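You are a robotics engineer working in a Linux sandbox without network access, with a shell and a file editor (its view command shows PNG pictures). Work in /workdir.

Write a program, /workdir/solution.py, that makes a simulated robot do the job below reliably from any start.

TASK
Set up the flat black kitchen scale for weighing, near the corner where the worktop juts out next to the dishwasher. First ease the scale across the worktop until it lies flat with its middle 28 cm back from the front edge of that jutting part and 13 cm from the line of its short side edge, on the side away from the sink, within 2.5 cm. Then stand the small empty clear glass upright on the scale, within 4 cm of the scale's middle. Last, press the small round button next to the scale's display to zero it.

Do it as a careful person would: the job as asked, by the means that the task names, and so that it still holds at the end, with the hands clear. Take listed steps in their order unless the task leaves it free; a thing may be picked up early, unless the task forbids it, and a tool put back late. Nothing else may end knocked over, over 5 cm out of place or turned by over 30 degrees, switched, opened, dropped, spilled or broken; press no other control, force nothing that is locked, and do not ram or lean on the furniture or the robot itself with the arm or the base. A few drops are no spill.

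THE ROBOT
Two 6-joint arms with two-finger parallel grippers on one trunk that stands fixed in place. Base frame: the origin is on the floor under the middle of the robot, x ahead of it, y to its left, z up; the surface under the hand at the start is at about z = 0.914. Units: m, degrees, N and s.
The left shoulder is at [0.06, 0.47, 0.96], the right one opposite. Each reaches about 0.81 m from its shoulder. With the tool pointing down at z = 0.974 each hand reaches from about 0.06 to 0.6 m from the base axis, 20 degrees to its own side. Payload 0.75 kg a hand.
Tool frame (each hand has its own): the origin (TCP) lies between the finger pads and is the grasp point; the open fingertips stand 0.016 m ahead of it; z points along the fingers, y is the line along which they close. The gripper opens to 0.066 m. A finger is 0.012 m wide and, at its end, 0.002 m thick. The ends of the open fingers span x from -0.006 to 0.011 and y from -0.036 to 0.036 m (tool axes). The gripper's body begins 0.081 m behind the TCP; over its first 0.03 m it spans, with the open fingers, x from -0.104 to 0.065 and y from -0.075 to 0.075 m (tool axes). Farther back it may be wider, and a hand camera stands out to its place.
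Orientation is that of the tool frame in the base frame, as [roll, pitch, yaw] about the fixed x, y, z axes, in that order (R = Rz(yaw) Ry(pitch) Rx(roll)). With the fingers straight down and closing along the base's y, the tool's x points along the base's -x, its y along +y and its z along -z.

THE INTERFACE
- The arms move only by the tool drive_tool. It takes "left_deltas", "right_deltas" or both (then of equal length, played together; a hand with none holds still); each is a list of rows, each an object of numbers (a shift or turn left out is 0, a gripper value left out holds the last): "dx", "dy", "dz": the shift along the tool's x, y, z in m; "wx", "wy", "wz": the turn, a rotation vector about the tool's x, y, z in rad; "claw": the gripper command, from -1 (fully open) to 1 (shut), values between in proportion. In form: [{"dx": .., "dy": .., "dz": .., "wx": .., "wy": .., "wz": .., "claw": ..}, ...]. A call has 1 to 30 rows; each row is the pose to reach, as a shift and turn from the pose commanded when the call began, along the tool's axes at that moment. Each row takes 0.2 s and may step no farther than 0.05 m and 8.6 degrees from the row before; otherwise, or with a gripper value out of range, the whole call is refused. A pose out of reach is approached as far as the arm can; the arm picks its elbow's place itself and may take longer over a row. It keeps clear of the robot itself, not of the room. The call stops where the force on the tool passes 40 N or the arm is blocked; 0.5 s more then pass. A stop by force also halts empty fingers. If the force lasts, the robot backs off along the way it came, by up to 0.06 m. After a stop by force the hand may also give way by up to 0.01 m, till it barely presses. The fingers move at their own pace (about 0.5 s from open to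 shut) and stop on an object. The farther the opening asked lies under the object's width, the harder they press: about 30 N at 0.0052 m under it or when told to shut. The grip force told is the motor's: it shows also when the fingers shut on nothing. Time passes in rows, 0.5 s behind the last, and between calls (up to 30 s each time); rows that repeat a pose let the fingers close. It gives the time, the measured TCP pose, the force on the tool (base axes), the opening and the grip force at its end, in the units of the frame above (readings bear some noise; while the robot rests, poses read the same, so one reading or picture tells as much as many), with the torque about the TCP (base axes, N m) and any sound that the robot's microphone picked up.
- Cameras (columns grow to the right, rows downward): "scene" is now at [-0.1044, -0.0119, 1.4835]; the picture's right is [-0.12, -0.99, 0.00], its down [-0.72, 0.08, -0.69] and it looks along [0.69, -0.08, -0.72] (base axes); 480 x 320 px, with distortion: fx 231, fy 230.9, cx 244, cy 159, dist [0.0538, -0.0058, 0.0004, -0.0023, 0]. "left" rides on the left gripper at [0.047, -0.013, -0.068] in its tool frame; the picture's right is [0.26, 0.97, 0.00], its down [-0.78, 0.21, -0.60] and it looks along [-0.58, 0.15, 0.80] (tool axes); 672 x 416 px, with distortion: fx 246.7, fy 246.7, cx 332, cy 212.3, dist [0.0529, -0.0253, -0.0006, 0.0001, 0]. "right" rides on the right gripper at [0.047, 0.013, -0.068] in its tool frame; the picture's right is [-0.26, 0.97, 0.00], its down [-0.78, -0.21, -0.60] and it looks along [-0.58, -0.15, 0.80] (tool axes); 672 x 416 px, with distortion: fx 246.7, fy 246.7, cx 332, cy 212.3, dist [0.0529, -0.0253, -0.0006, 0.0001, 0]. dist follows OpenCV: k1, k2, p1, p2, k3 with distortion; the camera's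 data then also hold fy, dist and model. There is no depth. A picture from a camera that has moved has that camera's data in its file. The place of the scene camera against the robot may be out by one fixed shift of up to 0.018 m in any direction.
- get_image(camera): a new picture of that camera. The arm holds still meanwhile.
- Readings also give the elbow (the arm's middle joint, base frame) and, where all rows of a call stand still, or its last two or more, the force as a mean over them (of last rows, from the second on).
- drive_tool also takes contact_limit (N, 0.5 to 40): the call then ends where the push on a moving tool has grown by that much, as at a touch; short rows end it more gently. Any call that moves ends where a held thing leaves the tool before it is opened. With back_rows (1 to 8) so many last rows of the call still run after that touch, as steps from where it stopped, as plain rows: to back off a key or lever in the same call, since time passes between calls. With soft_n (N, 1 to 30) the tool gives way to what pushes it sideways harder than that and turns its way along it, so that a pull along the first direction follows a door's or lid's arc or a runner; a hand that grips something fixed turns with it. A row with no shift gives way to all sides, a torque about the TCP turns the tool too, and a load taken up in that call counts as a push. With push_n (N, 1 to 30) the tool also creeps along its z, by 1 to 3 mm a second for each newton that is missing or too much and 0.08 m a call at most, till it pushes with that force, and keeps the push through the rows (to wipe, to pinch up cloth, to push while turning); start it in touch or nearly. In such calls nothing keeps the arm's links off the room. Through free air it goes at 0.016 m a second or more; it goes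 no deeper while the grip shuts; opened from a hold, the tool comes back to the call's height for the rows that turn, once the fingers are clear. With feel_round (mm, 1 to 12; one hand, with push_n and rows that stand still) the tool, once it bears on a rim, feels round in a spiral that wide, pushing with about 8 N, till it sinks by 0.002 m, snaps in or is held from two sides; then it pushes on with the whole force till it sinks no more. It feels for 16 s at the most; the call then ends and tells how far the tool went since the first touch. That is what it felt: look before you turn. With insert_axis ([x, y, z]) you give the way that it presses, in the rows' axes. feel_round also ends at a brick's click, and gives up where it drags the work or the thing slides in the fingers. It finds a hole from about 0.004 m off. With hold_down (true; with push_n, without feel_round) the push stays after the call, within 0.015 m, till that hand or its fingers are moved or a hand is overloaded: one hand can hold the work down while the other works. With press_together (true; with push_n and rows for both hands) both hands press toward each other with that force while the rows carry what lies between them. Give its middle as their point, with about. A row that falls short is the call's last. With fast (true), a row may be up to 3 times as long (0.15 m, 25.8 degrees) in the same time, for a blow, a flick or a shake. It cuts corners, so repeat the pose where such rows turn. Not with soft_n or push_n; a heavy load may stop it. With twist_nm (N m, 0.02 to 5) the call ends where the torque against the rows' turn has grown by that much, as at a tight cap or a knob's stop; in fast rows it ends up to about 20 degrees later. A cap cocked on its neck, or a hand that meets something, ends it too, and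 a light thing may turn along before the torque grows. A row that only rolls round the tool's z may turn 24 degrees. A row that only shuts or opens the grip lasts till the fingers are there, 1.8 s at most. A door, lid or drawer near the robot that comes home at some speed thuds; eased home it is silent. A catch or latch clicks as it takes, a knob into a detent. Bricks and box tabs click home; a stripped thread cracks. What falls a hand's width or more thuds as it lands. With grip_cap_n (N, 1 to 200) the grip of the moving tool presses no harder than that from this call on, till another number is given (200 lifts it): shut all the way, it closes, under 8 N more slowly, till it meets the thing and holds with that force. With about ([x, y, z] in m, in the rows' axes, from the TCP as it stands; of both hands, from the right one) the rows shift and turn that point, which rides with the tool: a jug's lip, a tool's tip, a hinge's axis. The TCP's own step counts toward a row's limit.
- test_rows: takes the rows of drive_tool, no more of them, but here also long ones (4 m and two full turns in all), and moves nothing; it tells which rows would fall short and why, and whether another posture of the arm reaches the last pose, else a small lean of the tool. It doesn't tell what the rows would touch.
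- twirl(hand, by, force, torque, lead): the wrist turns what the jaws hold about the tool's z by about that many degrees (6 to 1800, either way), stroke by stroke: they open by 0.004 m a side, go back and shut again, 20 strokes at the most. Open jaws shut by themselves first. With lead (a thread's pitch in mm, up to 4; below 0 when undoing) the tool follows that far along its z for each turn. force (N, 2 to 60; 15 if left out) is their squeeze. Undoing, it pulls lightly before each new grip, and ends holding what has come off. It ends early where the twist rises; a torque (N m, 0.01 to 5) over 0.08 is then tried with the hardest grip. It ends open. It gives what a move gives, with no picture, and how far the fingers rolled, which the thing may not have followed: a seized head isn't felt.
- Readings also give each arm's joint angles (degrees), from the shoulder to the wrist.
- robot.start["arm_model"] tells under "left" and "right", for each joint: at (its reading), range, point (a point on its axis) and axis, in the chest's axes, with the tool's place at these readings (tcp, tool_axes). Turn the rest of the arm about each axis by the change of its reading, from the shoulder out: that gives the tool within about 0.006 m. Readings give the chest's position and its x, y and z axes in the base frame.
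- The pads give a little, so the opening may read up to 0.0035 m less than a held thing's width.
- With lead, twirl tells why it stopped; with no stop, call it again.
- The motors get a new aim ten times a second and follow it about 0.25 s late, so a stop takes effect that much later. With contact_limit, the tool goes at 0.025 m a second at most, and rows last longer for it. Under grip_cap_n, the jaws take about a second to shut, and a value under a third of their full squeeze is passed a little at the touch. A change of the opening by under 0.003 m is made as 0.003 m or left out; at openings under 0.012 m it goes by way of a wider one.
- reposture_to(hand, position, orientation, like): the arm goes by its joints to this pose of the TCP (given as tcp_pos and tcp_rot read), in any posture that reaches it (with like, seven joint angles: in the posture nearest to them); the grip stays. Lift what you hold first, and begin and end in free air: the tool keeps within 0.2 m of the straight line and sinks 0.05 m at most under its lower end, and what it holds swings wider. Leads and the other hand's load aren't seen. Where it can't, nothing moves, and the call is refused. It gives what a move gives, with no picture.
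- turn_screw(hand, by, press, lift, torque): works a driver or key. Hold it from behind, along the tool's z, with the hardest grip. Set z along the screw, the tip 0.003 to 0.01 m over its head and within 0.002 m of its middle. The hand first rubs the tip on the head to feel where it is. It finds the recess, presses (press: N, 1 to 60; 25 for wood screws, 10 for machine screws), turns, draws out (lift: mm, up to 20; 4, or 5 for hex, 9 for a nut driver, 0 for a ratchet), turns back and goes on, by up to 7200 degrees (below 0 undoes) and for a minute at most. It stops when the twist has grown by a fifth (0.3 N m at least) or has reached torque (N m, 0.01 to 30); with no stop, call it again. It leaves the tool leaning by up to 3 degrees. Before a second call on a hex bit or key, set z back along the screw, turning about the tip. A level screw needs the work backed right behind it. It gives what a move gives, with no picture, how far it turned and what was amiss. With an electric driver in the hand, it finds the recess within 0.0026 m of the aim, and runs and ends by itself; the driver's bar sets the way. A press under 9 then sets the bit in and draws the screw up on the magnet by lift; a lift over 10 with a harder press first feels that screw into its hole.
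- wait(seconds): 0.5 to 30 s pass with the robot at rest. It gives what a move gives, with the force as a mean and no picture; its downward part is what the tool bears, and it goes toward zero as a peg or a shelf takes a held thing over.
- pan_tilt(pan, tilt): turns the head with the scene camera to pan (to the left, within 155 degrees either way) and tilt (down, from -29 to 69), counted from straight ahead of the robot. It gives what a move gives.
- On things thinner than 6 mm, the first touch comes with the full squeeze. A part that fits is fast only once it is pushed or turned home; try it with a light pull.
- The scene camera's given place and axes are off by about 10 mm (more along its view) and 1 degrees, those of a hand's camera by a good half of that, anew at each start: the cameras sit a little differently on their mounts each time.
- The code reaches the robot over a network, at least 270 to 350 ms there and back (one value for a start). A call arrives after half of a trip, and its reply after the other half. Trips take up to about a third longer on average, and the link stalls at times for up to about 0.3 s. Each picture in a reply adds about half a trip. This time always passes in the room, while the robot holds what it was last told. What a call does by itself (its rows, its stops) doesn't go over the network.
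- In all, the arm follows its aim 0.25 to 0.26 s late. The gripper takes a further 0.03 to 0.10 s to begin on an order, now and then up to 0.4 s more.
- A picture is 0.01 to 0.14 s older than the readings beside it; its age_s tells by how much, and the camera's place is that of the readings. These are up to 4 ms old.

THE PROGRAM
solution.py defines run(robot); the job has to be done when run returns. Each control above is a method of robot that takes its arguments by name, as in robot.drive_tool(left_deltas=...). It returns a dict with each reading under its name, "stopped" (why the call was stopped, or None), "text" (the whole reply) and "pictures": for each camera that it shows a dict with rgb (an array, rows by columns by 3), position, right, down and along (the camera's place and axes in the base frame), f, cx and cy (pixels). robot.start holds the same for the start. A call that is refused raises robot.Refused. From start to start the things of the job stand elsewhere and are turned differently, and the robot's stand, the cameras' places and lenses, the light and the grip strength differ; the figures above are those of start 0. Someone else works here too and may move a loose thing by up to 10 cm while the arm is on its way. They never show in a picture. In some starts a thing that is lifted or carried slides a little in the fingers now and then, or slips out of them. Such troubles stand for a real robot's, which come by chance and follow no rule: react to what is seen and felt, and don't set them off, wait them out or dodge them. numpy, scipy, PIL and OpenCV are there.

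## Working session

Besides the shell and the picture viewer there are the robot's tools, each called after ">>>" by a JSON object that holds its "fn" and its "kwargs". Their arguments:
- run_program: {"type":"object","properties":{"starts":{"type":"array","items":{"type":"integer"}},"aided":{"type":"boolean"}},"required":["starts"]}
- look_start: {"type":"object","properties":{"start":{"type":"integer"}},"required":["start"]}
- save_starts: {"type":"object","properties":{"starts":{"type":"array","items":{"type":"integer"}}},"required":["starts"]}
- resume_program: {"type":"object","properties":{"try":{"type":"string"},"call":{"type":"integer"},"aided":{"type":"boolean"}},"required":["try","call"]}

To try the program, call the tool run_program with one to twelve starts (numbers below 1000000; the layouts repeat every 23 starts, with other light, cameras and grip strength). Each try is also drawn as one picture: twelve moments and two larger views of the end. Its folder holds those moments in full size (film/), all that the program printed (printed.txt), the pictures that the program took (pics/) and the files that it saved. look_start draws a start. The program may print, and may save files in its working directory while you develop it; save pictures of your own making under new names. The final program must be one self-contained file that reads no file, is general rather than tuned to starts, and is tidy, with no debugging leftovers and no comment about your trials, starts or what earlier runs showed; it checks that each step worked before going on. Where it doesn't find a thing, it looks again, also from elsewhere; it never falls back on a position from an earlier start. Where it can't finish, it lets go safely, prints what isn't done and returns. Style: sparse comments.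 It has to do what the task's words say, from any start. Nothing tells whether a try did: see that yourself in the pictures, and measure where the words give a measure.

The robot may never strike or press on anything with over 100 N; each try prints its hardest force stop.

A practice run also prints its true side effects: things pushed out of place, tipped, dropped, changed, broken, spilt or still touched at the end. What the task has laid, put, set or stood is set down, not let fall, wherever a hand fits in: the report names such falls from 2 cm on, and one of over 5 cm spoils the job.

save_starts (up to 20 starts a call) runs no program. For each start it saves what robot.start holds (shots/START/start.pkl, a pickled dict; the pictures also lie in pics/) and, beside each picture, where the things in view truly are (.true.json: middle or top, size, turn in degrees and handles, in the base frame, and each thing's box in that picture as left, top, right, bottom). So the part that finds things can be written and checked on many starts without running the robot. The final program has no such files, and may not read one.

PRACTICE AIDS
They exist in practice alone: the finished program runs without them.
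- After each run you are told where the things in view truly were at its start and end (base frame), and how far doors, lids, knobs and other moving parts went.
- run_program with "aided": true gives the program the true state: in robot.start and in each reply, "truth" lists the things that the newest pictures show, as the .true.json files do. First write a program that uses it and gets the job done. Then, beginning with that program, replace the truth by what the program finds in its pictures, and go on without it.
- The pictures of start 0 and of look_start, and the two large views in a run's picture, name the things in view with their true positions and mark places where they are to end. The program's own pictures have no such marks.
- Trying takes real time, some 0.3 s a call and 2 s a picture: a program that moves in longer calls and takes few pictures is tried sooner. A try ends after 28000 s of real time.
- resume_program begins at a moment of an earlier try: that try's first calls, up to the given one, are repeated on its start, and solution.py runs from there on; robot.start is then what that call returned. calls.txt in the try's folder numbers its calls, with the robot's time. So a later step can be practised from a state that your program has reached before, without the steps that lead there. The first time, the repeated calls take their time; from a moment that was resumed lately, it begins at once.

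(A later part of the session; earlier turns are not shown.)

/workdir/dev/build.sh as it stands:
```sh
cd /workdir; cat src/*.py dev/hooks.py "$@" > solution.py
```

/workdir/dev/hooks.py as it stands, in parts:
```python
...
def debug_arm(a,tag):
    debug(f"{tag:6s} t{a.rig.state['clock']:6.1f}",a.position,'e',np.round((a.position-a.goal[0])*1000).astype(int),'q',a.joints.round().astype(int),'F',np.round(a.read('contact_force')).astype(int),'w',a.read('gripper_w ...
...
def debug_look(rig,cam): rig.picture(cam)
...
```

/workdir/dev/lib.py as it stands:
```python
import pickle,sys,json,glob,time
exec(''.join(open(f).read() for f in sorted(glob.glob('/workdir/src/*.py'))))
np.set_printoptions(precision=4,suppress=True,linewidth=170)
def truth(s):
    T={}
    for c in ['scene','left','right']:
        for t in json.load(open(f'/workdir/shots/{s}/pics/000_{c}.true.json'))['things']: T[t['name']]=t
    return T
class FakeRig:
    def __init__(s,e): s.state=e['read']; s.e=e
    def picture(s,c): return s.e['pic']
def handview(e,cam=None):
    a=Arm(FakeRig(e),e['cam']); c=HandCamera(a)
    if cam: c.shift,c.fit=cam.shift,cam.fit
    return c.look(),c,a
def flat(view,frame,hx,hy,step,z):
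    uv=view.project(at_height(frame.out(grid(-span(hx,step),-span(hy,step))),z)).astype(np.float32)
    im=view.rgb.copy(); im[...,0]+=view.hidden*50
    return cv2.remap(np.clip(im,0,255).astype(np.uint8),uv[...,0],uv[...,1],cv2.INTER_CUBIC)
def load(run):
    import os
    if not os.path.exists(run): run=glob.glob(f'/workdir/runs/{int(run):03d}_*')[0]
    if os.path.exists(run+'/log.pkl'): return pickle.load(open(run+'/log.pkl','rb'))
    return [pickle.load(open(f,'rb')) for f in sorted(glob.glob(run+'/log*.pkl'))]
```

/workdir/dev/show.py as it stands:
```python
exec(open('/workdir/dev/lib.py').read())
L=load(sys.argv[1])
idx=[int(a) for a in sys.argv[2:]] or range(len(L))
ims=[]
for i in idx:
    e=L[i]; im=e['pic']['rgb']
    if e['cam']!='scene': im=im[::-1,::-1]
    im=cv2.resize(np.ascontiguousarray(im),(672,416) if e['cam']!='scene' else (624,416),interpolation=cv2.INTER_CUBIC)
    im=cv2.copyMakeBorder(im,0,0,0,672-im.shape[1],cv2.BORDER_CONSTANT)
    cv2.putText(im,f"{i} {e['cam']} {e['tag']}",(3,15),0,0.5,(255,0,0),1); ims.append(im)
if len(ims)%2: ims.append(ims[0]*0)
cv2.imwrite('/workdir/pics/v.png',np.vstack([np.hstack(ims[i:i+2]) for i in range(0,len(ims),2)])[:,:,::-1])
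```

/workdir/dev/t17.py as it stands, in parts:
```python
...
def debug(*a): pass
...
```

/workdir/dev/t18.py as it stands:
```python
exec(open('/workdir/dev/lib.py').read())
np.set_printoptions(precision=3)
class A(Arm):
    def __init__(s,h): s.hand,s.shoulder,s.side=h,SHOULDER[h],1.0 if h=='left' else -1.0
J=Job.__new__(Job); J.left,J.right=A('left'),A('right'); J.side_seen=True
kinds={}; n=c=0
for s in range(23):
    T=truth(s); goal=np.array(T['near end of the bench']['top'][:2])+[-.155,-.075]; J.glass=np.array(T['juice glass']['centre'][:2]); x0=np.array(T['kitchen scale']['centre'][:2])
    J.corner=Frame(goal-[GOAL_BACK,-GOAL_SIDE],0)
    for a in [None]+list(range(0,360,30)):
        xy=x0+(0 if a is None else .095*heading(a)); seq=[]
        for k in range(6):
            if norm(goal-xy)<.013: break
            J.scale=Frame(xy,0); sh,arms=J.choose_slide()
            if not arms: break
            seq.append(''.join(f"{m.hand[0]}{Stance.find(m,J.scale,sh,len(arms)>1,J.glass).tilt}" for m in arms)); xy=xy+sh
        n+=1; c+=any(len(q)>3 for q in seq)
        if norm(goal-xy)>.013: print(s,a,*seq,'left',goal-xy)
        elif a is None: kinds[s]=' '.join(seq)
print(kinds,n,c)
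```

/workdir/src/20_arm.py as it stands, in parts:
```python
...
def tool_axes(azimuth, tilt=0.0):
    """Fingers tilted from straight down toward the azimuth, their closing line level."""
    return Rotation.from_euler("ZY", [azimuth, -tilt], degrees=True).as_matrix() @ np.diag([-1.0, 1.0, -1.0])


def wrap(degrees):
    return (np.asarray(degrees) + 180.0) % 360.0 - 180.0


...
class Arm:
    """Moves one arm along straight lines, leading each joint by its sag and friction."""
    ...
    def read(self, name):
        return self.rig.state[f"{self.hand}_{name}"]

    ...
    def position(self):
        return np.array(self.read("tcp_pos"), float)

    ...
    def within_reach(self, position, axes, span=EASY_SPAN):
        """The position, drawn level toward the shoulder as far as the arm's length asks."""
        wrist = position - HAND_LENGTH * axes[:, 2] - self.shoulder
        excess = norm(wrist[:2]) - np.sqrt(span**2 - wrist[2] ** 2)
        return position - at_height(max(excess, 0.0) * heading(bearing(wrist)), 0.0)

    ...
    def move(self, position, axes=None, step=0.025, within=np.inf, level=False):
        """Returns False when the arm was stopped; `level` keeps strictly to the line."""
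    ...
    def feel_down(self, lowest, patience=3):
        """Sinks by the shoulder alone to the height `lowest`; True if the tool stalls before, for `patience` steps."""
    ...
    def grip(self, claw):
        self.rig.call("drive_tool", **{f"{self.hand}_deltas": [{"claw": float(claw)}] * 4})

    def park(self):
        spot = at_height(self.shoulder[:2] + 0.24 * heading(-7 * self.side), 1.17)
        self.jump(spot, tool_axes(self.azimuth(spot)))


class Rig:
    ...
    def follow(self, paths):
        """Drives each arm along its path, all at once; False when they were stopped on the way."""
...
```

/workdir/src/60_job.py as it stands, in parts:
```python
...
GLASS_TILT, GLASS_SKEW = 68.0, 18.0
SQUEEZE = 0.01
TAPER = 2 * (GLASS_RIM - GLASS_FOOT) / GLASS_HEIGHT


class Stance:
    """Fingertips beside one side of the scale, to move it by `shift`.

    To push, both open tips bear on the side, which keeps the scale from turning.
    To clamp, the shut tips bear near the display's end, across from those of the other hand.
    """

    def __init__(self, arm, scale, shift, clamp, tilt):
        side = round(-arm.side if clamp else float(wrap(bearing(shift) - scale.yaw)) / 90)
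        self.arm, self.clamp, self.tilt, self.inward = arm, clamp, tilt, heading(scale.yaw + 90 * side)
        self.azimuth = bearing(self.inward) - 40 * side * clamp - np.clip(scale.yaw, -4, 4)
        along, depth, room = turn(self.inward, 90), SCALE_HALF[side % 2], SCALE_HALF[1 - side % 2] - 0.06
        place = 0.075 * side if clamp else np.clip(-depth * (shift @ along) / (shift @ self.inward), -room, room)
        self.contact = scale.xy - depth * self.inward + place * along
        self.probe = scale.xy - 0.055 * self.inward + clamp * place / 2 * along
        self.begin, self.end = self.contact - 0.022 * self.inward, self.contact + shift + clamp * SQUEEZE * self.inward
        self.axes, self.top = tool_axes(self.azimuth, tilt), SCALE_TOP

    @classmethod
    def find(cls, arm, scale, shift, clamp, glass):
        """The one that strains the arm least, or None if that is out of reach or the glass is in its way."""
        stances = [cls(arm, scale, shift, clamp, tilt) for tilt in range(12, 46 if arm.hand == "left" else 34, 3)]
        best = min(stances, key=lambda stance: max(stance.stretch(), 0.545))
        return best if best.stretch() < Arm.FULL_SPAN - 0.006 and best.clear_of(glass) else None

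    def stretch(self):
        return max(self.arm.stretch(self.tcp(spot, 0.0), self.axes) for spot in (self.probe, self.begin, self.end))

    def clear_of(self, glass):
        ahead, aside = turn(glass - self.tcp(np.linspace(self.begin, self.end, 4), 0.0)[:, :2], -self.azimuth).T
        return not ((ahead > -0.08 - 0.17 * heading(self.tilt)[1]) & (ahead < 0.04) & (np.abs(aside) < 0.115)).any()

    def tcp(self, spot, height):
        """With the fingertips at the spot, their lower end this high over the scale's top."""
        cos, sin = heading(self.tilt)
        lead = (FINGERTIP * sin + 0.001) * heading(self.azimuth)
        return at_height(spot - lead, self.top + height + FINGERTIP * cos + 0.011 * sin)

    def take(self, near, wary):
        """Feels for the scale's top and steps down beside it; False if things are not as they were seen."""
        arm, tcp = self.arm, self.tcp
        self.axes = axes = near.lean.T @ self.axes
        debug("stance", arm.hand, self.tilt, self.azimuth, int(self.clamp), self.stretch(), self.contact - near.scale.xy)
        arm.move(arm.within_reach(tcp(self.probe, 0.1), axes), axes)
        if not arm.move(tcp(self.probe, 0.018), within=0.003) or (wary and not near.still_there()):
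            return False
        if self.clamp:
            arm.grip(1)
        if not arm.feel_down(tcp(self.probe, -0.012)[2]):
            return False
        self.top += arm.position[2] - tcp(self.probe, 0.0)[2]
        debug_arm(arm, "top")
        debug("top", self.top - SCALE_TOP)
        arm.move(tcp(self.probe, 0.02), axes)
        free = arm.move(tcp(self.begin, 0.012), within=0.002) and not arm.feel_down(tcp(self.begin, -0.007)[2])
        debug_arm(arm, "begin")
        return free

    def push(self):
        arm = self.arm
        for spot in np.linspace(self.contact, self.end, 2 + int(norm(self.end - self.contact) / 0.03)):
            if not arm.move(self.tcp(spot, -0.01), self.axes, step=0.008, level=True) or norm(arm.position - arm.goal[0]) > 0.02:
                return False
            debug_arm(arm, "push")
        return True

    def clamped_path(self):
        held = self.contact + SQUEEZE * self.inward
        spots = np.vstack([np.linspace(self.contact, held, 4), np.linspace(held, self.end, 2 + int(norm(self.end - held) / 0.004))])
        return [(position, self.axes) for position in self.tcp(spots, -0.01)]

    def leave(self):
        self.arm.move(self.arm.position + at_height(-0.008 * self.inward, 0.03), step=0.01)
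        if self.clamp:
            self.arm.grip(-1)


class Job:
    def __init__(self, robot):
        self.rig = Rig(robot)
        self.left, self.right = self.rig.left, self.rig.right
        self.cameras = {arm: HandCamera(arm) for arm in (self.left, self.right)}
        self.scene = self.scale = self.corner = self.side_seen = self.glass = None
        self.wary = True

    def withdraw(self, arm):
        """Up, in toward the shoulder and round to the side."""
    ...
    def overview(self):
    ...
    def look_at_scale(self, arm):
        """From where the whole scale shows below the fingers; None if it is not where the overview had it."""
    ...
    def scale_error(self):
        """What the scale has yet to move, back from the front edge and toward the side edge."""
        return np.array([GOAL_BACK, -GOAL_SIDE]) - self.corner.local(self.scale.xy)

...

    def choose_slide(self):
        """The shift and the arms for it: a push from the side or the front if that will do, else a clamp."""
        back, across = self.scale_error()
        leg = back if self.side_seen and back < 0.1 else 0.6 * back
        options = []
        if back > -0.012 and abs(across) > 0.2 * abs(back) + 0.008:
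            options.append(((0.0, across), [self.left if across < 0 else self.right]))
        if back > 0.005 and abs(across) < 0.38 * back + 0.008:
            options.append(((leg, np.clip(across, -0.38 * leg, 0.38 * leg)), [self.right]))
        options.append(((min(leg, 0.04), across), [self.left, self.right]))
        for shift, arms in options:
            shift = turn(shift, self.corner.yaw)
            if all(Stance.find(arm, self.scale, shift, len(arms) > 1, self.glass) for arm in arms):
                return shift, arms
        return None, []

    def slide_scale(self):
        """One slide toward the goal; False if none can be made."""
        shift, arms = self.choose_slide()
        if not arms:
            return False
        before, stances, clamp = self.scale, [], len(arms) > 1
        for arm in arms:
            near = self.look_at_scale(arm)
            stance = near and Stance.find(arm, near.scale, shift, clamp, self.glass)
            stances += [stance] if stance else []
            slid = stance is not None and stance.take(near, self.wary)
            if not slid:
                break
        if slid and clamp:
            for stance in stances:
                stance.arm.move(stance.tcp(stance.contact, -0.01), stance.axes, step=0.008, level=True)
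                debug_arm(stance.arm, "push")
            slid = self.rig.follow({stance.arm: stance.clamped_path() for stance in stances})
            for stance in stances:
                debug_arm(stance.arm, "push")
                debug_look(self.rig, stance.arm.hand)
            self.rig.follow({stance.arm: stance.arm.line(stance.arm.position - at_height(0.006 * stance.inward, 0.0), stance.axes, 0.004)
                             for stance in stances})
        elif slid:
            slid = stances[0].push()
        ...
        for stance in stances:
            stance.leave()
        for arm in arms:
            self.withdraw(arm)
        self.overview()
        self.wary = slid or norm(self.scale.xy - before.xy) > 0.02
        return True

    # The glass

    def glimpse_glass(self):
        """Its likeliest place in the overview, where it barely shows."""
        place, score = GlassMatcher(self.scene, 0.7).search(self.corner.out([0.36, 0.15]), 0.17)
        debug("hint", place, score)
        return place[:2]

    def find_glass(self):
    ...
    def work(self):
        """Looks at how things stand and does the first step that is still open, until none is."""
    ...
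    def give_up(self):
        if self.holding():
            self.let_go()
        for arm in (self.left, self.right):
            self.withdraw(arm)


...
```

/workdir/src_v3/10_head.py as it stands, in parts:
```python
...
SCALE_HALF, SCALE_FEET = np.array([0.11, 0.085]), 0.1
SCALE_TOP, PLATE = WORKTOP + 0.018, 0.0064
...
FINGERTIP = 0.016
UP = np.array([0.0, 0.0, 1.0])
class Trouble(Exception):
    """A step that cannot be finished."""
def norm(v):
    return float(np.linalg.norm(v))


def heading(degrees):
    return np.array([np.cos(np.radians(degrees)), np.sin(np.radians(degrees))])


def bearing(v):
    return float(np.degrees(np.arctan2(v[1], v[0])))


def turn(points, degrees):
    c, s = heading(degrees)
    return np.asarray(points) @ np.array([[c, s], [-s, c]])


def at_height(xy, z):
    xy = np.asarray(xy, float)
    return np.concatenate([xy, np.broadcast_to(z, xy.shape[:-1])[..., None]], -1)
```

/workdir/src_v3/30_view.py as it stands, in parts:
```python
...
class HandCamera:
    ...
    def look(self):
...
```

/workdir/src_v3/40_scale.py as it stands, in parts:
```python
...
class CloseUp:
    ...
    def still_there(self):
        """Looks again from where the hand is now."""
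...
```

View /workdir/pics/v.png

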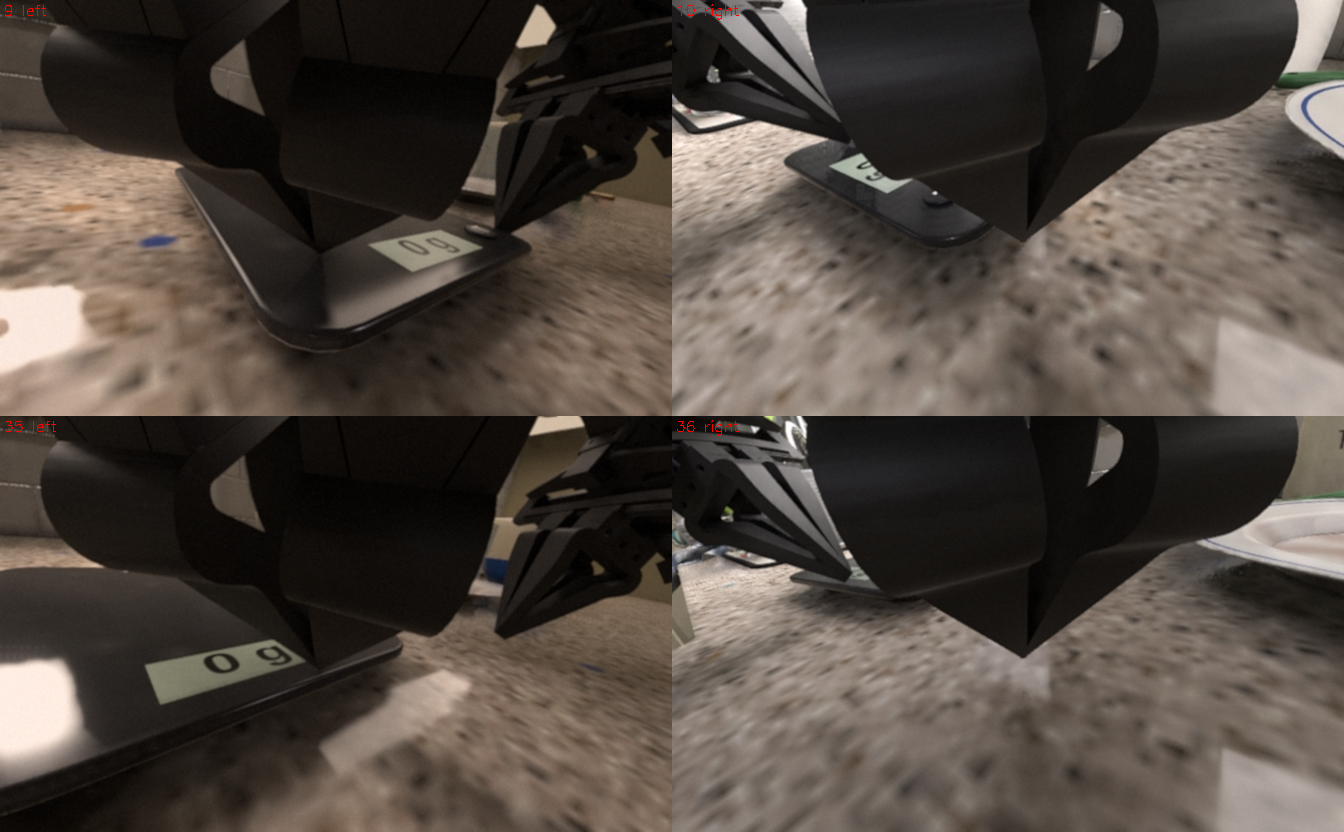

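```bash
cd /workdir && python3 - <<'E'
p='src/60_job.py'; s=open(p).read()
a=s.index('class Stance:'); b=s.index('class Job:')
s=s[:a]+'''class Stance:
    """Fingertips beside one side of the scale, to move it by `shift`.

    To push, both open tips bear on the side, which keeps the scale from turning.
    To clamp, the shut tips bear across from those of the other hand, `clamp` short of the side's middle.
    """

    def __init__(self, arm, scale, shift, clamp, tilt):
        self.arm, self.tilt, self.shut = arm, tilt, clamp is not None
        side = round(-arm.side if self.shut else float(wrap(bearing(shift) - scale.yaw)) / 90)
        self.inward = heading(scale.yaw + 90 * side)
        self.azimuth = bearing(self.inward) - 40 * side * self.shut - np.clip(scale.yaw, -4, 4)
        along, depth, room = turn(self.inward, 90), SCALE_HALF[side % 2], SCALE_HALF[1 - side % 2] - 0.06
        place = clamp * side if self.shut else np.clip(-depth * (shift @ along) / (shift @ self.inward), -room, room)
        self.contact = scale.xy - depth * self.inward + place * along
        self.probe = scale.xy - 0.055 * self.inward + self.shut * place / 2 * along
        self.begin, self.end = self.contact - 0.022 * self.inward, self.contact + shift
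        self.axes, self.top = tool_axes(self.azimuth, tilt), SCALE_TOP
        self.depth = 0.018 if self.shut else 0.009 + 0.006 * heading(tilt)[1]

    @classmethod
    def find(cls, arm, scale, shift, clamp, glass):
        """The one that strains the arm least, or None if that is out of reach or the glass is in its way."""
        stances = [cls(arm, scale, shift, clamp, tilt) for tilt in range(12, 46 if arm.hand == "left" else 34, 3)]
        best = min(stances, key=lambda stance: max(stance.stretch(stance.probe), stance.stretch(stance.end), 0.545))
        reached = max(best.stretch(best.probe), best.stretch(best.end) + 0.015 * best.shut) < Arm.FULL_SPAN - 0.006
        return best if reached and best.clear_of(glass) else None

    def stretch(self, spot):
        return self.arm.stretch(self.tcp(spot, 0.0), self.axes)

    def clear_of(self, glass):
        ahead, aside = turn(glass - self.tcp(np.linspace(self.begin, self.end, 4), 0.0)[:, :2], -self.azimuth).T
        return not ((ahead > -0.08 - 0.17 * heading(self.tilt)[1]) & (ahead < 0.04) & (np.abs(aside) < 0.115)).any()

    def tcp(self, spot, height):
        """With the fingertips at the spot, their lower end this high over the scale's top."""
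        cos, sin = heading(self.tilt)
        lead = (FINGERTIP * sin + 0.001) * heading(self.azimuth)
        return at_height(spot - lead, self.top + height + FINGERTIP * cos + 0.011 * sin)

    def take(self, near, wary):
        """Feels for the scale's top and steps down beside it; False if things are not as they were seen."""
        arm, tcp = self.arm, self.tcp
        self.axes = axes = near.lean.T @ self.axes
        debug("stance", arm.hand, self.tilt, self.azimuth, int(self.shut), self.stretch(self.end), self.contact - near.scale.xy)
        arm.move(arm.within_reach(tcp(self.probe, 0.1), axes), axes)
        if not arm.move(tcp(self.probe, 0.018), within=0.003) or (wary and not near.still_there()):
            return False
        if self.shut:
            arm.grip(1)
        if not arm.feel_down(tcp(self.probe, -0.012)[2]):
            return False
        self.top += arm.position[2] - tcp(self.probe, 0.0)[2]
        debug_arm(arm, "top")
        debug("top", self.top - SCALE_TOP)
        arm.move(tcp(self.probe, 0.02), axes)
        free = arm.move(tcp(self.begin, 0.012), within=0.002) and not arm.feel_down(tcp(self.begin, -0.007)[2])
        debug_arm(arm, "begin")
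        return free and arm.move(tcp((self.begin + self.contact) / 2, -self.depth), axes, step=0.008, level=True)

    def push(self):
        arm = self.arm
        debug_arm(arm, "push")
        for spot in np.linspace(self.contact, self.end, 2 + int(norm(self.end - self.contact) / 0.03)):
            if not arm.move(self.tcp(spot, -self.depth), step=0.008, level=True) or norm(arm.position - arm.goal[0]) > 0.02:
                return False
            debug_arm(arm, "push")
        return True

    def leave(self):
        self.arm.move(self.arm.position + at_height(-0.008 * self.inward, 0.003), step=0.01, level=True)
        self.arm.move(self.arm.position + 0.035 * UP, step=0.015)
        if self.shut:
            self.arm.grip(-1)


def draw(rig, stances):
    """Squeezes the scale between both hands, by the lag of their soft joints, and takes it along."""
    arms, inward = [stance.arm for stance in stances], np.array([stance.inward for stance in stances])

    def step(shifts):
        return rig.follow({arm: [arm.goal, (arm.goal[0] + at_height(shift, 0.0), arm.goal[1])] for arm, shift in zip(arms, shifts)})

    def lags():
        return np.array([arm.goal[0] - arm.position for arm in arms])[:, :2]

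    slack = np.sum(lags() * inward)
    for _ in range(14):
        if np.sum(lags() * inward) - slack < SQUEEZE and not step(0.003 * inward):
            return False
    for arm in arms:
        debug_arm(arm, "push")
    for _ in range(40):
        rest = np.mean([stance.end - stance.tips() for stance in stances], axis=0)
        if norm(rest) < 0.004:
            break
        if norm(lags().mean(0)) > 0.025 or not step([rest * min(1, 0.006 / norm(rest))] * 2):
            return False
    for arm in arms:
        debug_arm(arm, "push")
        debug_look(rig, arm.hand)
    return step(-lags() - 0.003 * inward)


'''+s[b:]
s=s.replace('''    def take(self, near, wary):''','''    def tips(self):
        return (self.arm.position - self.tcp(np.zeros(2), 0.0))[:2]

    def take(self, near, wary):''')
s=s.replace("SQUEEZE = 0.01\n","SQUEEZE = 0.016\n")
a=s.index('    def choose_slide'); b=s.index('    # The glass')
s=s[:a]+'''    def choose_slide(self):
        """A push from the side or the front if that will do, else a clamp: the shift, the clamp and the arms."""
        back, across = self.scale_error()
        leg = back if self.side_seen and back < 0.1 else 0.6 * back
        options = []
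        if back > -0.012 and abs(across) > 0.2 * abs(back) + 0.008:
            options.append(((0.0, across), None, [self.left if across < 0 else self.right]))
        if back > 0.005 and abs(across) < 0.38 * back + 0.008:
            options.append(((leg, np.clip(across, -0.38 * leg, 0.38 * leg)), None, [self.right]))
        for clamp in (0.0, 0.025, 0.05, 0.075):
            if clamp > 0.04 or abs(across) > 0.015:
                options.append(((min(back, 0.0), across), clamp, [self.left, self.right]))
        for shift, clamp, arms in options:
            shift = turn(shift, self.corner.yaw)
            if all(Stance.find(arm, self.scale, shift, clamp, self.glass, 0.008) for arm in arms):
                return shift, clamp, arms
        return None, None, []

    def slide_scale(self):
        """One slide toward the goal; False if none can be made."""
        shift, clamp, arms = self.choose_slide()
        if not arms:
            return False
        before, stances = self.scale, []
        for arm in arms:
            near = self.look_at_scale(arm)
            stance = near and Stance.find(arm, near.scale, shift, clamp, self.glass)
            stances += [stance] if stance else []
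            slid = stance is not None and stance.take(near, self.wary)
            if not slid:
                break
        else:
            slid = stances[0].push() if clamp is None else draw(self.rig, stances)
        debug("pushed", slid, len(arms), shift)
        for stance in stances:
            stance.leave()
        for arm in arms:
            self.withdraw(arm)
        self.overview()
        self.wary = slid or norm(self.scale.xy - before.xy) > 0.02
        return True

'''+s[b:]
s=s.replace("def find(cls, arm, scale, shift, clamp, glass):","def find(cls, arm, scale, shift, clamp, glass, margin=0.0):")
s=s.replace("reached = max(best.stretch(best.probe), best.stretch(best.end) + 0.015 * best.shut) < Arm.FULL_SPAN - 0.006","reached = max(best.stretch(best.probe), best.stretch(best.end) + 0.01 * best.shut) < Arm.FULL_SPAN - margin")
open(p,'w').write(s)
E
sed -i 's/sh,arms=J.choose_slide()/sh,cl,arms=J.choose_slide()/; s/sh,len(arms)>1,J.glass).tilt}" for m in arms))/sh,cl,J.glass).tilt}" for m in arms)+(f"c{cl}" if cl is not None else ""))/' dev/t18.py && sed -i 's/        elif a is None/        elif any(len(q)>3 for q in seq): print(s,a,*seq,end=" | ")\n        elif a is None/' dev/t18.py && python3 dev/t18.py; grep -n -e reposture -e pan_tilt runs/024_start36/calls.txt | head -8; head -c 600 runs/024_start36/calls.txt
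```

```text
0 0 l42r24c0.0 | 0 30 l42r30c0.0 | 0 330 l45r15c0.0 | 2 0 l45r21c0.0 | 2 30 l45r27c0.0 r12 | 3 30 l45r12c0.0 r12 | 3 60 l39r12c0.0 r12 | 4 30 l36r12c0.0 r12 | 4 60 l30r12c0.0 r12 | 5 0 l45r24c0.0 r18 | 5 30 l45r30c0.0 r15 | 8 0 l39r12c0.0 r12 | 8 30 l39r12c0.0 r12 | 8 60 l33r12c0.0 r12 | 11 0 l39r27c0.0 r27 | 11 30 l36r33c0.0 r24 | 11 60 l30r33c0.0 r18 | 12 0 l45r21c0.0 | 12 30 l45r24c0.0 | 12 60 l45r24c0.0 r12 | 13 0 l45r21c0.05 | 13 30 l39r21c0.075 | 13 60 l33r21c0.075 r12 | 13 90 l33r18c0.025 r12 | 18 0 l30r12c0.0 r12 | 18 30 l24r12c0.025 r12 | 19 30 l30r12c0.05 r12 | 19 60 l30r12c0.025 r12 | 21 30 l45r12c0.0 r12 | 21 60 l42r12c0.0 r12 | 22 30 l45r12c0.0 r12 | {0: 'l42 r12', 1: 'l24 r12 r12', 2: 'l42 r12 r12', 3: 'r12 r12', 4: 'r12 r12', 5: 'l45 r12 r15', 6: 'r12 r12', 7: 'r12 r12', 8: 'l30 r12 r12', 9: 'r12 r12 r12', 10: 'l24 r12 r18', 11: 'l30 r12 r21', 12: 'r12', 13: 'r12', 14: 'r12 r12 r18', 15: 'r12 r12 r12', 16: 'l27 r12 r12', 17: 'l30 r12 r12', 18: 'l18 r12 r12', 19: 'r12 r12', 20: 'r12 r12 r12', 21: 'r12 r12', 22: 'r12 r12'} 299 31
1:1 2.0 s reposture_to
2:2 4.1 s reposture_to
4:4 6.5 s pan_tilt
35:35 59.4 s reposture_to
72:72 116.3 s reposture_to
74:74 119.4 s reposture_to
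75:75 120.6 s reposture_to
146:146 236.1 s reposture_to
1 2.0 s reposture_to
2 4.1 s reposture_to
3 4.6 s get_image
4 6.5 s pan_tilt
5 6.9 s get_image
6 12.9 s drive_tool
7 13.3 s get_image
8 23.2 s drive_tool
9 24.9 s drive_tool
10 25.4 s get_image
11 26.9 s drive_tool
12 27.9 s drive_tool
13 29.0 s drive_tool
14 30.2 s drive_tool
15 31.3 s drive_tool
16 32.4 s drive_tool
17 33.5 s drive_tool
18 34.6 s drive_tool
19 35.9 s drive_tool
20 37.6 s drive_tool
21 38.7 s drive_tool
22 39.8 s drive_tool
23 40.9 s drive_tool
24 42.0 s drive_tool
25 43.1 s drive_tool
26 44.2 s drive_tool
27 45.4 s drive_tool
28 46.9 s drive_tool
29 48.4 s drive_tool
30 49.9
```

```bash
cd /workdir && sed -i 's/options.append(((min(back, 0.0), across), clamp/options.append(((min(back, 0.02), across), clamp/' src/60_job.py && cat > dev/x3.py <<'E'
def _stop(self,*a): raise Trouble('slides only')
Job.place_glass=_stop
E
sh dev/build.sh dev/x3.py; grep -n -e reposture runs/024_start23/calls.txt | head -14 | tr '\n' ';'; grep -A4 "phase 2" runs/024_start23/dbg.txt | cut -c1-100;  grep -m12 "\] push " runs/024_start23/dbg.txt | tail -1; grep "\] top  " runs/024_start23/dbg.txt | cut -c1-30 | head -9
```

```text
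1:1 1.9 s reposture_to;2:2 3.9 s reposture_to;38:38 63.1 s reposture_to;96:96 158.8 s reposture_to;99:99 164.7 s reposture_to;162:162 270.5 s reposture_to;165:165 276.6 s reposture_to;237:237 391.4 s reposture_to;240:240 397.8 s reposture_to;242:242 401.8 s reposture_to;243:243 403.0 s reposture_to;257:257 433.7 s reposture_to;258:258 434.8 s reposture_to;325:325 542.7 s reposture_to;[25] pushed True ------------ phase 2 [0.04 0.05]
[27] scale error [-0.0494 -0.054 ] [ 0.5323 -0.0584] 0.653 -0.119 True
[27] hint [0.6193 0.2096 0.943 ] 0.277
[28] close left 0.795 (array([ 0.5634, -0.0786]), 0.0104, array([-0.7,  1.6, -1.4])) [-0.001  -0.000
[28] stance left 45 -50.0 1 0.54 [-0.076   0.0841]
[15] push   t 252.2 [0.4765 0.0021 0.9506] e [ 6  1 10] q [-49  30  78   4  28  -4] F [-11  18   4] w 0.0
[3] top    t  34.2 [ 0.3808 -0
[6] top    t  86.9 [ 0.5058 -0
[8] top    t 126.1 [ 0.5056 -0
[13] top    t 190.4 [0.5181 0.
[15] top    t 231.0 [ 0.5148 -
[20] top    t 306.7 [0.5282 0.
[22] top    t 352.1 [ 0.5253 -
[32] top    t 459.6 [0.486  0.
[34] top    t 498.8 [ 0.4895 -
```

>>> {"fn": "resume_program", "kwargs": {"try": "024_start36", "call": 72, "aided": true}}

```text
start 36: the program ran to its end; ended at 261 s after 93 calls; force stops 0; side effects: none; picture: runs/025_start36/film.png
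truly, at the start (base frame, m): kitchen scale middle [0.476, -0.092, 0.923], turned -90.0 degrees; near end of the bench top [0.705, -0.045, 0.914], turned -90.0 degrees; juice glass middle [0.564, 0.167, 0.952], turned 27.0 degrees; kitchen scale tare button middle [0.39, -0.147, 0.933], slid to -0.0 (shut 0.0, open 0.002); used coffee mug middle [0.59, -0.76, 0.961], turned -130.0 degrees; dishwasher start button middle [0.427, 0.182, 0.808], slid to -0.0 (shut 0.0, open 0.003); dishwasher quick button middle [0.427, 0.24, 0.808], slid to -0.0 (shut 0.0, open 0.003); teaspoon middle [0.56, -0.92, 0.921], turned -82.0 degrees; used cereal bowl middle [0.61, -0.6, 0.948], turned -90.0 degrees; dishwasher power button middle [0.427, 0.298, 0.808], slid to -0.0 (shut 0.0, open 0.003)
truly, at the end (base frame, m): kitchen scale middle [0.563, -0.123, 0.923], turned -88.0 degrees; near end of the bench top [0.705, -0.045, 0.914], turned -90.0 degrees; juice glass middle [0.564, 0.167, 0.952], turned 27.0 degrees; kitchen scale tare button middle [0.479, -0.181, 0.933], slid to -0.0 (shut 0.0, open 0.002); salad spinner bowl middle [0.638, 0.442, 0.984], turned -90.0 degrees; salad spinner basket middle [0.638, 0.442, 0.977], turned -90.0 degrees; dishwasher power button middle [0.427, 0.298, 0.808], slid to -0.0 (shut 0.0, open 0.003); used cereal bowl middle [0.61, -0.6, 0.948], turned -90.0 degrees; striped tea towel middle [0.528, 0.698, 0.929], its own corners [[0.557, 0.805, 0.843], [0.364, 0.665, 0.861], [0.561, 0.6, 0.921], [0.426, 0.711, 0.941]], 25% lying open; dishwasher quick button middle [0.427, 0.24, 0.808], slid to -0.0 (shut 0.0, open 0.003); used dinner plate middle [0.665, -0.36, 0.926], turned -90.0 degrees
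truly, parts that move: kitchen scale tare button slides from 0 (shut) to 2 (open) mm: -0 at the start, -0 to -0 on the way, -0 at the end; dishwasher start button slides from 0 (shut) to 3 (open) mm: -0 at the start, -0 to -0 on the way, -0 at the end; dishwasher quick button slides from 0 (shut) to 3 (open) mm: -0 at the start, -0 to -0 on the way, -0 at the end; dishwasher power button slides from 0 (shut) to 3 (open) mm: -0 at the start, -0 to -0 on the way, -0 at the end; cutlery drawer slides from 0 (shut) to 590 (open) mm: 0 at the start, 0 to 0 on the way, 0 at the end; spray trigger turns from 0 (shut) to 22 (open) degrees: -0 at the start, -0 to -0 on the way, -0 at the end; utensil drawer slides from 0 (shut) to 590 (open) mm: 0 at the start, 0 to 0 on the way, 0 at the end
Not done: slides only
```

```bash
cd /workdir && grep -v -e felt -e hint -e "still" -e close runs/025_start36/dbg.txt | cut -c1-135; python3 dev/show.py runs/025_start36 6 7
```

```text
[0]    TRUTH right scale[ 0.58  -0.088  0.923]y-88t0 glass[0.564 0.167 0.952]y27t0
[1] scale error [-0.0279 -0.0325] [ 0.5816 -0.105 ] 0.968 -1.385 True
[2] stance left 45 -50.0 1 0.547 [-0.0514  0.0841]
[3] top    t 151.0 [ 0.5517 -0.0378  0.9502] e [2 0 2] q [-45  51  40  -2  46   4] F [-13  10   2] w 0.0
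[3] top -0.001
[3] begin  t 171.9 [0.5231 0.0166 0.9371] e [-1  2  5] q [-43  36  70  -6  32   9] F [-15  14  -2] w 0.0
[4] stance right 24 50.0 1 0.481 [-0.0486 -0.0858]
[5] top    t 203.1 [ 0.5622 -0.1532  0.9454] e [ 5  0 12] q [ 30  38  56   7  68 -22] F [-9 -6  8] w 0.0
[5] top -0.006
[5] begin  t 213.7 [ 0.5318 -0.2066  0.9369] e [-2 -1 -2] q [ 26  28  76   9  60 -28] F [-18  -8  -2] w 0.0
[5] push   t 220.5 [ 0.5338 -0.0047  0.9448] e [ 9  8 13] q [-45  39  64  -3  31   6] F [-20  26   6] w 0.0
[5] push   t 220.5 [ 0.5386 -0.1915  0.928 ] e [  5 -12   1] q [ 28  29  76   7  56 -26] F [-22 -21  -2] w 0.0
[5] push   t 230.6 [ 0.506  -0.0365  0.9492] e [21 13 17] q [-50  40  63   6  31  -6] F [-3 17  8] w 0.0
[6]    TRUTH left scale[ 0.563 -0.122  0.923]y-88t0 glass[0.564 0.167 0.952]y27t0
[6] push   t 230.6 [ 0.4957 -0.2201  0.9286] e [ 2 -3  1] q [ 27  20  91   9  50 -29] F [18  8  0] w 0.0
[7]    TRUTH right scale[ 0.562 -0.122  0.923]y-88t0 glass[0.564 0.167 0.952]y27t0
[7] pushed True 2 [-0.0287 -0.0318]
[8]    TRUTH scene scale[ 0.563 -0.123  0.923]y-88t0 glass[0.564 0.167 0.952]y27t0
[8] scale error [-0.0109  0.001 ] [ 0.5625 -0.133 ] 1.134 -1.793 True
```

View /workdir/pics/v.png

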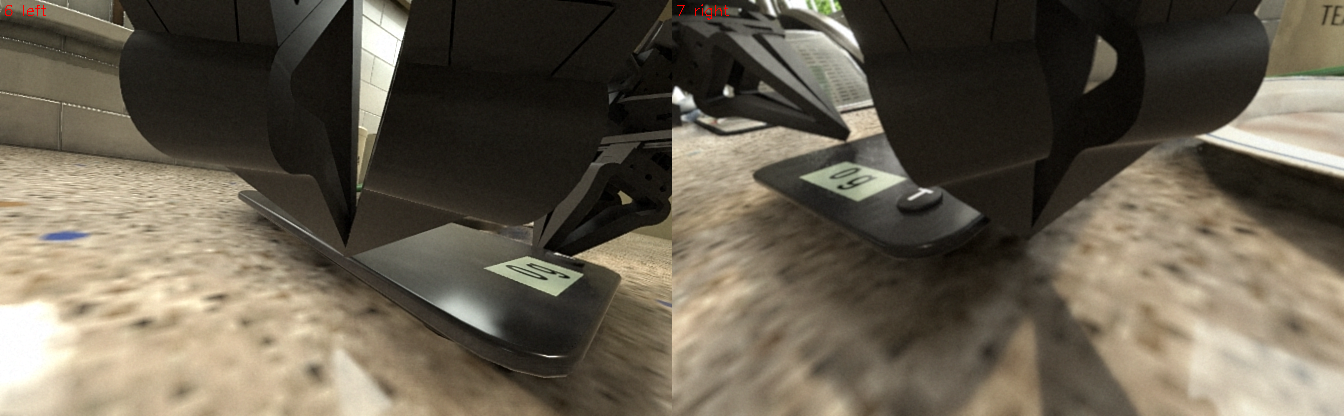

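```bash
cd /workdir && python3 - <<'E'
p='src/60_job.py'; s=open(p).read()
s=s.replace("self.depth = 0.018 if self.shut else 0.009 + 0.006 * heading(tilt)[1]","self.depth = 0.009 + 0.006 * heading(tilt)[1]")
s=s.replace('''        return free and arm.move(tcp((self.begin + self.contact) / 2, -self.depth), axes, step=0.008, level=True)
''','''        free = free and arm.move(tcp((self.begin + self.contact) / 2, -self.depth), axes, step=0.008, level=True)
        if free and self.shut:
            arm.feel_down(tcp(self.begin, -0.03)[2])
            debug_arm(arm, "seat")
        return free
''')
open(p,'w').write(s)
E
sh dev/build.sh dev/x3.py
```

```text
(no output)
```

>>> {"fn": "resume_program", "kwargs": {"try": "024_start36", "call": 72, "aided": true}}

```text
start 36: the program ran to its end; ended at 498 s after 224 calls; force stops 0; side effects: none; picture: runs/026_start36/film.png
truly, at the start (base frame, m): kitchen scale middle [0.476, -0.092, 0.923], turned -90.0 degrees; near end of the bench top [0.705, -0.045, 0.914], turned -90.0 degrees; juice glass middle [0.564, 0.167, 0.952], turned 27.0 degrees; kitchen scale tare button middle [0.39, -0.147, 0.933], slid to -0.0 (shut 0.0, open 0.002); used coffee mug middle [0.59, -0.76, 0.961], turned -130.0 degrees; dishwasher start button middle [0.427, 0.182, 0.808], slid to -0.0 (shut 0.0, open 0.003); dishwasher quick button middle [0.427, 0.24, 0.808], slid to -0.0 (shut 0.0, open 0.003); teaspoon middle [0.56, -0.92, 0.921], turned -82.0 degrees; used cereal bowl middle [0.61, -0.6, 0.948], turned -90.0 degrees; dishwasher power button middle [0.427, 0.298, 0.808], slid to -0.0 (shut 0.0, open 0.003)
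truly, at the end (base frame, m): kitchen scale middle [0.556, -0.121, 0.923], turned -84.0 degrees; near end of the bench top [0.705, -0.045, 0.914], turned -90.0 degrees; juice glass middle [0.564, 0.167, 0.952], turned 27.0 degrees; kitchen scale tare button middle [0.476, -0.185, 0.933], slid to -0.0 (shut 0.0, open 0.002); salad spinner bowl middle [0.638, 0.442, 0.984], turned -90.0 degrees; salad spinner basket middle [0.638, 0.442, 0.977], turned -90.0 degrees; dishwasher power button middle [0.427, 0.298, 0.808], slid to -0.0 (shut 0.0, open 0.003); used cereal bowl middle [0.61, -0.6, 0.948], turned -90.0 degrees; striped tea towel middle [0.528, 0.698, 0.929], its own corners [[0.557, 0.805, 0.843], [0.364, 0.665, 0.861], [0.561, 0.6, 0.921], [0.426, 0.711, 0.941]], 25% lying open; dishwasher quick button middle [0.427, 0.24, 0.808], slid to -0.0 (shut 0.0, open 0.003); used dinner plate middle [0.665, -0.36, 0.926], turned -90.0 degrees
truly, parts that move: kitchen scale tare button slides from 0 (shut) to 2 (open) mm: -0 at the start, -0 to -0 on the way, -0 at the end; dishwasher start button slides from 0 (shut) to 3 (open) mm: -0 at the start, -0 to -0 on the way, -0 at the end; dishwasher quick button slides from 0 (shut) to 3 (open) mm: -0 at the start, -0 to -0 on the way, -0 at the end; dishwasher power button slides from 0 (shut) to 3 (open) mm: -0 at the start, -0 to -0 on the way, -0 at the end; spray trigger turns from 0 (shut) to 22 (open) degrees: -0 at the start, -0 to -0 on the way, -0 at the end; cutlery drawer slides from 0 (shut) to 590 (open) mm: 0 at the start, 0 to 0 on the way, 0 at the end; utensil drawer slides from 0 (shut) to 590 (open) mm: 0 at the start, 0 to 0 on the way, 0 at the end
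Not done: slides only
```

>>> {"fn": "resume_program", "kwargs": {"try": "024_start23", "call": 258, "aided": true}}

```text
start 23: the program ran to its end; ended at 745 s after 211 calls; force stops 0; side effects: none; picture: runs/027_start23/film.png
truly, at the start (base frame, m): kitchen scale middle [0.443, -0.05, 0.923], turned -90.0 degrees; near end of the bench top [0.655, -0.045, 0.914], turned -90.0 degrees; juice glass middle [0.614, 0.191, 0.952], turned -112.0 degrees; kitchen scale tare button middle [0.357, -0.105, 0.933], slid to -0.0 (shut 0.0, open 0.002); dishwasher start button middle [0.377, 0.182, 0.808], slid to -0.0 (shut 0.0, open 0.003); dishwasher quick button middle [0.377, 0.24, 0.808], slid to -0.0 (shut 0.0, open 0.003); dishwasher power button middle [0.377, 0.298, 0.808], slid to -0.0 (shut 0.0, open 0.003); used dinner plate middle [0.615, -0.36, 0.926], turned -90.0 degrees; cutlery drawer middle [0.526, -0.289, 0.751], slid to 0.0 (shut 0.0, open 0.59)
truly, at the end (base frame, m): kitchen scale middle [0.5, -0.118, 0.923], turned -86.0 degrees; near end of the bench top [0.655, -0.045, 0.914], turned -90.0 degrees; juice glass middle [0.614, 0.191, 0.952], turned -112.0 degrees; kitchen scale tare button middle [0.418, -0.178, 0.933], slid to -0.0 (shut 0.0, open 0.002); salad spinner bowl middle [0.588, 0.442, 0.984], turned -90.0 degrees; salad spinner basket middle [0.588, 0.442, 0.977], turned -90.0 degrees; used cereal bowl middle [0.56, -0.6, 0.948], turned -90.0 degrees; dishwasher power button middle [0.377, 0.298, 0.808], slid to -0.0 (shut 0.0, open 0.003); striped tea towel middle [0.478, 0.698, 0.929], its own corners [[0.507, 0.805, 0.843], [0.314, 0.666, 0.861], [0.511, 0.6, 0.921], [0.376, 0.711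, 0.941]], 25% lying open; used dinner plate middle [0.615, -0.36, 0.926], turned -90.0 degrees; dishwasher quick button middle [0.377, 0.24, 0.808], slid to -0.0 (shut 0.0, open 0.003); frying pan middle [0.699, 0.52, 0.986], turned 77.0 degrees; printed drying mat middle [0.666, 0.503, 0.917], turned -90.0 degrees; dishwasher start button middle [0.377, 0.182, 0.808], slid to -0.0 (shut 0.0, open 0.003); used coffee mug middle [0.54, -0.76, 0.961], turned -130.0 degrees
truly, parts that move: kitchen scale tare button slides from 0 (shut) to 2 (open) mm: -0 at the start, -0 to -0 on the way, -0 at the end; dishwasher start button slides from 0 (shut) to 3 (open) mm: -0 at the start, -0 to -0 on the way, -0 at the end; dishwasher quick button slides from 0 (shut) to 3 (open) mm: -0 at the start, -0 to -0 on the way, -0 at the end; dishwasher power button slides from 0 (shut) to 3 (open) mm: -0 at the start, -0 to -0 on the way, -0 at the end; cutlery drawer slides from 0 (shut) to 590 (open) mm: 0 at the start, 0 to 0 on the way, 0 at the end; utensil drawer slides from 0 (shut) to 590 (open) mm: 0 at the start, 0 to 0 on the way, 0 at the end; spray trigger turns from 0 (shut) to 22 (open) degrees: -0 at the start, -0 to -0 on the way, -0 at the end
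Not done: slides only
```

```bash
cd /workdir && for d in runs/026_* runs/027_*; do echo == $d; grep -e stance -e seat -e "\] push" -e "TRUTH scene" -e "scale error" -e '!' $d/dbg.txt | cut -c1-125; done
```

```text
== runs/026_start36
[1] scale error [-0.0278 -0.0326] [ 0.5812 -0.104 ] 1.014 -1.422 True
[2] stance left 45 -50.0 1 0.546 [-0.0515  0.0841]
[3] seat   t 184.3 [0.5272 0.0022 0.9319] e [ 3 -2 13] q [-44  38  68  -5  29   8] F [-9 10  7] w 0.0
[4] stance right 24 50.0 1 0.482 [-0.0485 -0.0859]
[5] seat   t 232.7 [ 0.5337 -0.1953  0.9272] e [1 0 8] q [ 28  28  77   9  56 -27] F [-6 -4 14] w 0.0
[5] push   t 238.2 [ 0.5312 -0.002   0.9318] e [ 7  9 13] q [-44  40  64  -4  32   7] F [-19  25   5] w 0.0
[5] push   t 238.2 [ 0.5378 -0.1902  0.9271] e [ 5 -9  8] q [ 28  30  74   8  58 -26] F [-20 -19   2] w 0.0
[5] push   t 249.2 [ 0.5082 -0.0317  0.9323] e [26 20 13] q [-49  41  63   5  32  -5] F [-5 22  2] w 0.0
[6] push   t 249.2 [ 0.4953 -0.2231  0.9271] e [ 5 -1  8] q [ 26  20  92  10  50 -30] F [18  8  3] w 0.0
[7] pushed True 2 [-0.0286 -0.0319]
[8]    TRUTH scene scale[ 0.571 -0.116  0.923]y-82t0 glass[0.564 0.167 0.952]y27t0
[8] scale error [-0.02   -0.0041] [ 0.5736 -0.1314] 7.008 -1.53 True
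[9] stance left 45 -46.992 1 0.547 [-0.06    0.0783]
[10] pushed False 2 [-0.0201 -0.0036]
[11] scale error [-0.0189 -0.0038] [ 0.5715 -0.1328] 7.006 -1.422 True
[12] stance left 45 -46.994 1 0.539 [-0.06    0.0783]
[12] seat   t 408.5 [ 0.5003 -0.0297  0.9324] e [ 1 -4 10] q [-50  39  66   6  30  -7] F [-14  16   4] w 0.0
[13] stance right 21 53.006 1 0.499 [-0.0393 -0.0905]
[13] seat   t 454.8 [ 0.5351 -0.2274  0.9279] e [0 0 8] q [ 24  28  78   9  60 -33] F [-6 -5 12] w 0.0
[13] push   t 460.5 [ 0.5048 -0.0364  0.9323] e [ 4  4 10] q [-50  42  62   7  33  -8] F [-21  30   6] w 0.0
[13] push   t 460.5 [ 0.5391 -0.222   0.9279] e [ 6 -9  8] q [ 25  29  75   8  61 -32] F [-20 -17   2] w 0.0
[13] push   t 466.2 [ 0.4866 -0.0359  0.9326] e [15 11 10] q [-52  39  67  12  30 -14] F [ 19 -14   2] w 0.0
[14] push   t 466.2 [ 0.5129 -0.2227  0.9277] e [ 9 -4  8] q [ 26  24  84   8  56 -31] F [20  5  3] w 0.0
[15] pushed True 2 [-0.019  -0.0034]
[16] scale error [-0.0035  0.0009] [ 0.5568 -0.1373] 5.102 -1.407 True
== runs/027_start23
[1] scale error [-0.0278 -0.1296] [0.5117 0.0164] 3.158 -0.1 True
[2] stance left 45 -50.0 1 0.536 [-0.0047  0.0849]
[3] seat   t 481.6 [0.5229 0.1069 0.9314] e [ 3 -3 13] q [-35  25  92 -24  20  34] F [-12   9   8] w 0.0
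[4] stance right 30 50.0 1 0.445 [ 0.0047 -0.0849]
[5] seat   t 533.2 [ 0.5325 -0.1124  0.9339] e [0 1 6] q [ 33  31  74  16  46 -20] F [-3 -2 10] w 0.0
[5] push   t 542.3 [0.5286 0.0926 0.9316] e [ 7  7 13] q [-37  27  88 -19  21  27] F [-16  18   7] w 0.0
[5] push   t 542.3 [ 0.5359 -0.095   0.9339] e [ 4 -5  6] q [ 35  34  70  14  48 -16] F [-15 -16   4] w 0.0
[5] push   t 568.1 [ 0.502  -0.0362  0.9324] e [16 11 14] q [-50  40  64   6  30  -6] F [-13  28   6] w 0.0
[6] push   t 568.1 [ 0.498  -0.2213  0.9341] e [2 2 6] q [ 23  16  99  26  41 -38] F [15  8 -1] w 0.0
[7] pushed True 2 [-0.0281 -0.1295]
[8] scale error [-0.0194  0.0031] [ 0.5062 -0.1216] 7.601 0.244 True
[9] stance left 45 -46.399 1 0.51 [-0.0608  0.0776]
[10] seat   t 655.6 [ 0.456  -0.0356  0.933 ] e [ 3 -4 10] q [-54  34  76  18  25 -22] F [-1  3 10] w 0.0
[11] stance right 12 53.601 1 0.478 [-0.0383 -0.0909]
[12] seat   t 703.4 [ 0.4816 -0.2257  0.9324] e [0 0 7] q [ 27  22  85   9  64 -25] F [-17 -10   8] w 0.0
[12] push   t 709.0 [ 0.4594 -0.0408  0.9326] e [ 4  6 10] q [-55  36  72  18  28 -23] F [-19  32   8] w 0.0
[12] push   t 709.0 [ 0.4867 -0.2204  0.9325] e [ 7 -9  8] q [ 28  24  82   8  66 -24] F [-17 -18   3] w 0.0
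[12] push   t 714.6 [ 0.4402 -0.0355  0.933 ] e [14  8 10] q [-56  33  78  24  26 -30] F [ 16 -15   1] w 0.0
[13] push   t 714.6 [ 0.4582 -0.2152  0.9333] e [ 7 -7  8] q [ 30  19  90   7  62 -21] F [20  3  2] w 0.0
[14] pushed True 2 [-0.0194  0.003 ]
[15]    TRUTH scene scale[ 0.5   -0.118  0.923]y-86t0 glass[0.614 0.191 0.952]y-112t0
[15] scale error [ 0.0002 -0.0043] [ 0.4871 -0.1076] 4.098 -0.229 True
```

```bash
cd /workdir && python3 - <<'E'
p='src/60_job.py'; s=open(p).read()
s=s.replace("arm.feel_down(tcp(self.begin, -0.03)[2])","arm.feel_down(tcp(self.begin, -0.03)[2], 2)")
s=s.replace("SQUEEZE = 0.016","SQUEEZE = 0.014")
s=s.replace('''        rest = np.mean([stance.end - stance.tips() for stance in stances], axis=0)
        if norm(rest) < 0.004:
            break
        if norm(lags().mean(0)) > 0.025 or not step([rest * min(1, 0.006 / norm(rest))] * 2):
            return False
''','''        rests = np.array([stance.end - stance.tips() for stance in stances])
        rests -= inward * np.sum(rests * inward) / 2
        farthest = max(map(norm, rests))
        if farthest < 0.005 or norm(lags()) > 0.04:
            break
        if not step(rests * min(1, 0.006 / farthest)):
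            return False
''')
open(p,'w').write(s)
E
cat > dev/x2.py <<'E'
_run=run
def run(robot):
    T={t['name']:t for t in robot.start['truth']}
    s=np.round(T['kitchen scale']['centre'][:2],3)
    table={0.476:(0.03,0.04),0.321:(0.03,0.05),0.459:(0.025,0.03),0.347:(0.06,-0.01)}
    off=np.array(table.get(round(float(s[0]),3),(0.04,0.0)))
    job=Job(robot); job.left.park(); job.right.park(); job.cameras[job.right].look(); job.overview(); job.glass=job.glimpse_glass()
    plain=job.scale_error
    job.scale_error=lambda: plain()+off
    for _ in range(4):
        if job.side_seen and norm(job.scale_error())<0.02: break
        if not job.slide_scale(): break
    job.scale_error=plain
    debug('pushed True ------------ phase 2',off)
    try: job.work(); print('Done')
    except Trouble as t: print('Not done',t); job.give_up()
E
sh dev/build.sh dev/x2.py
```

```text
(no output)
```

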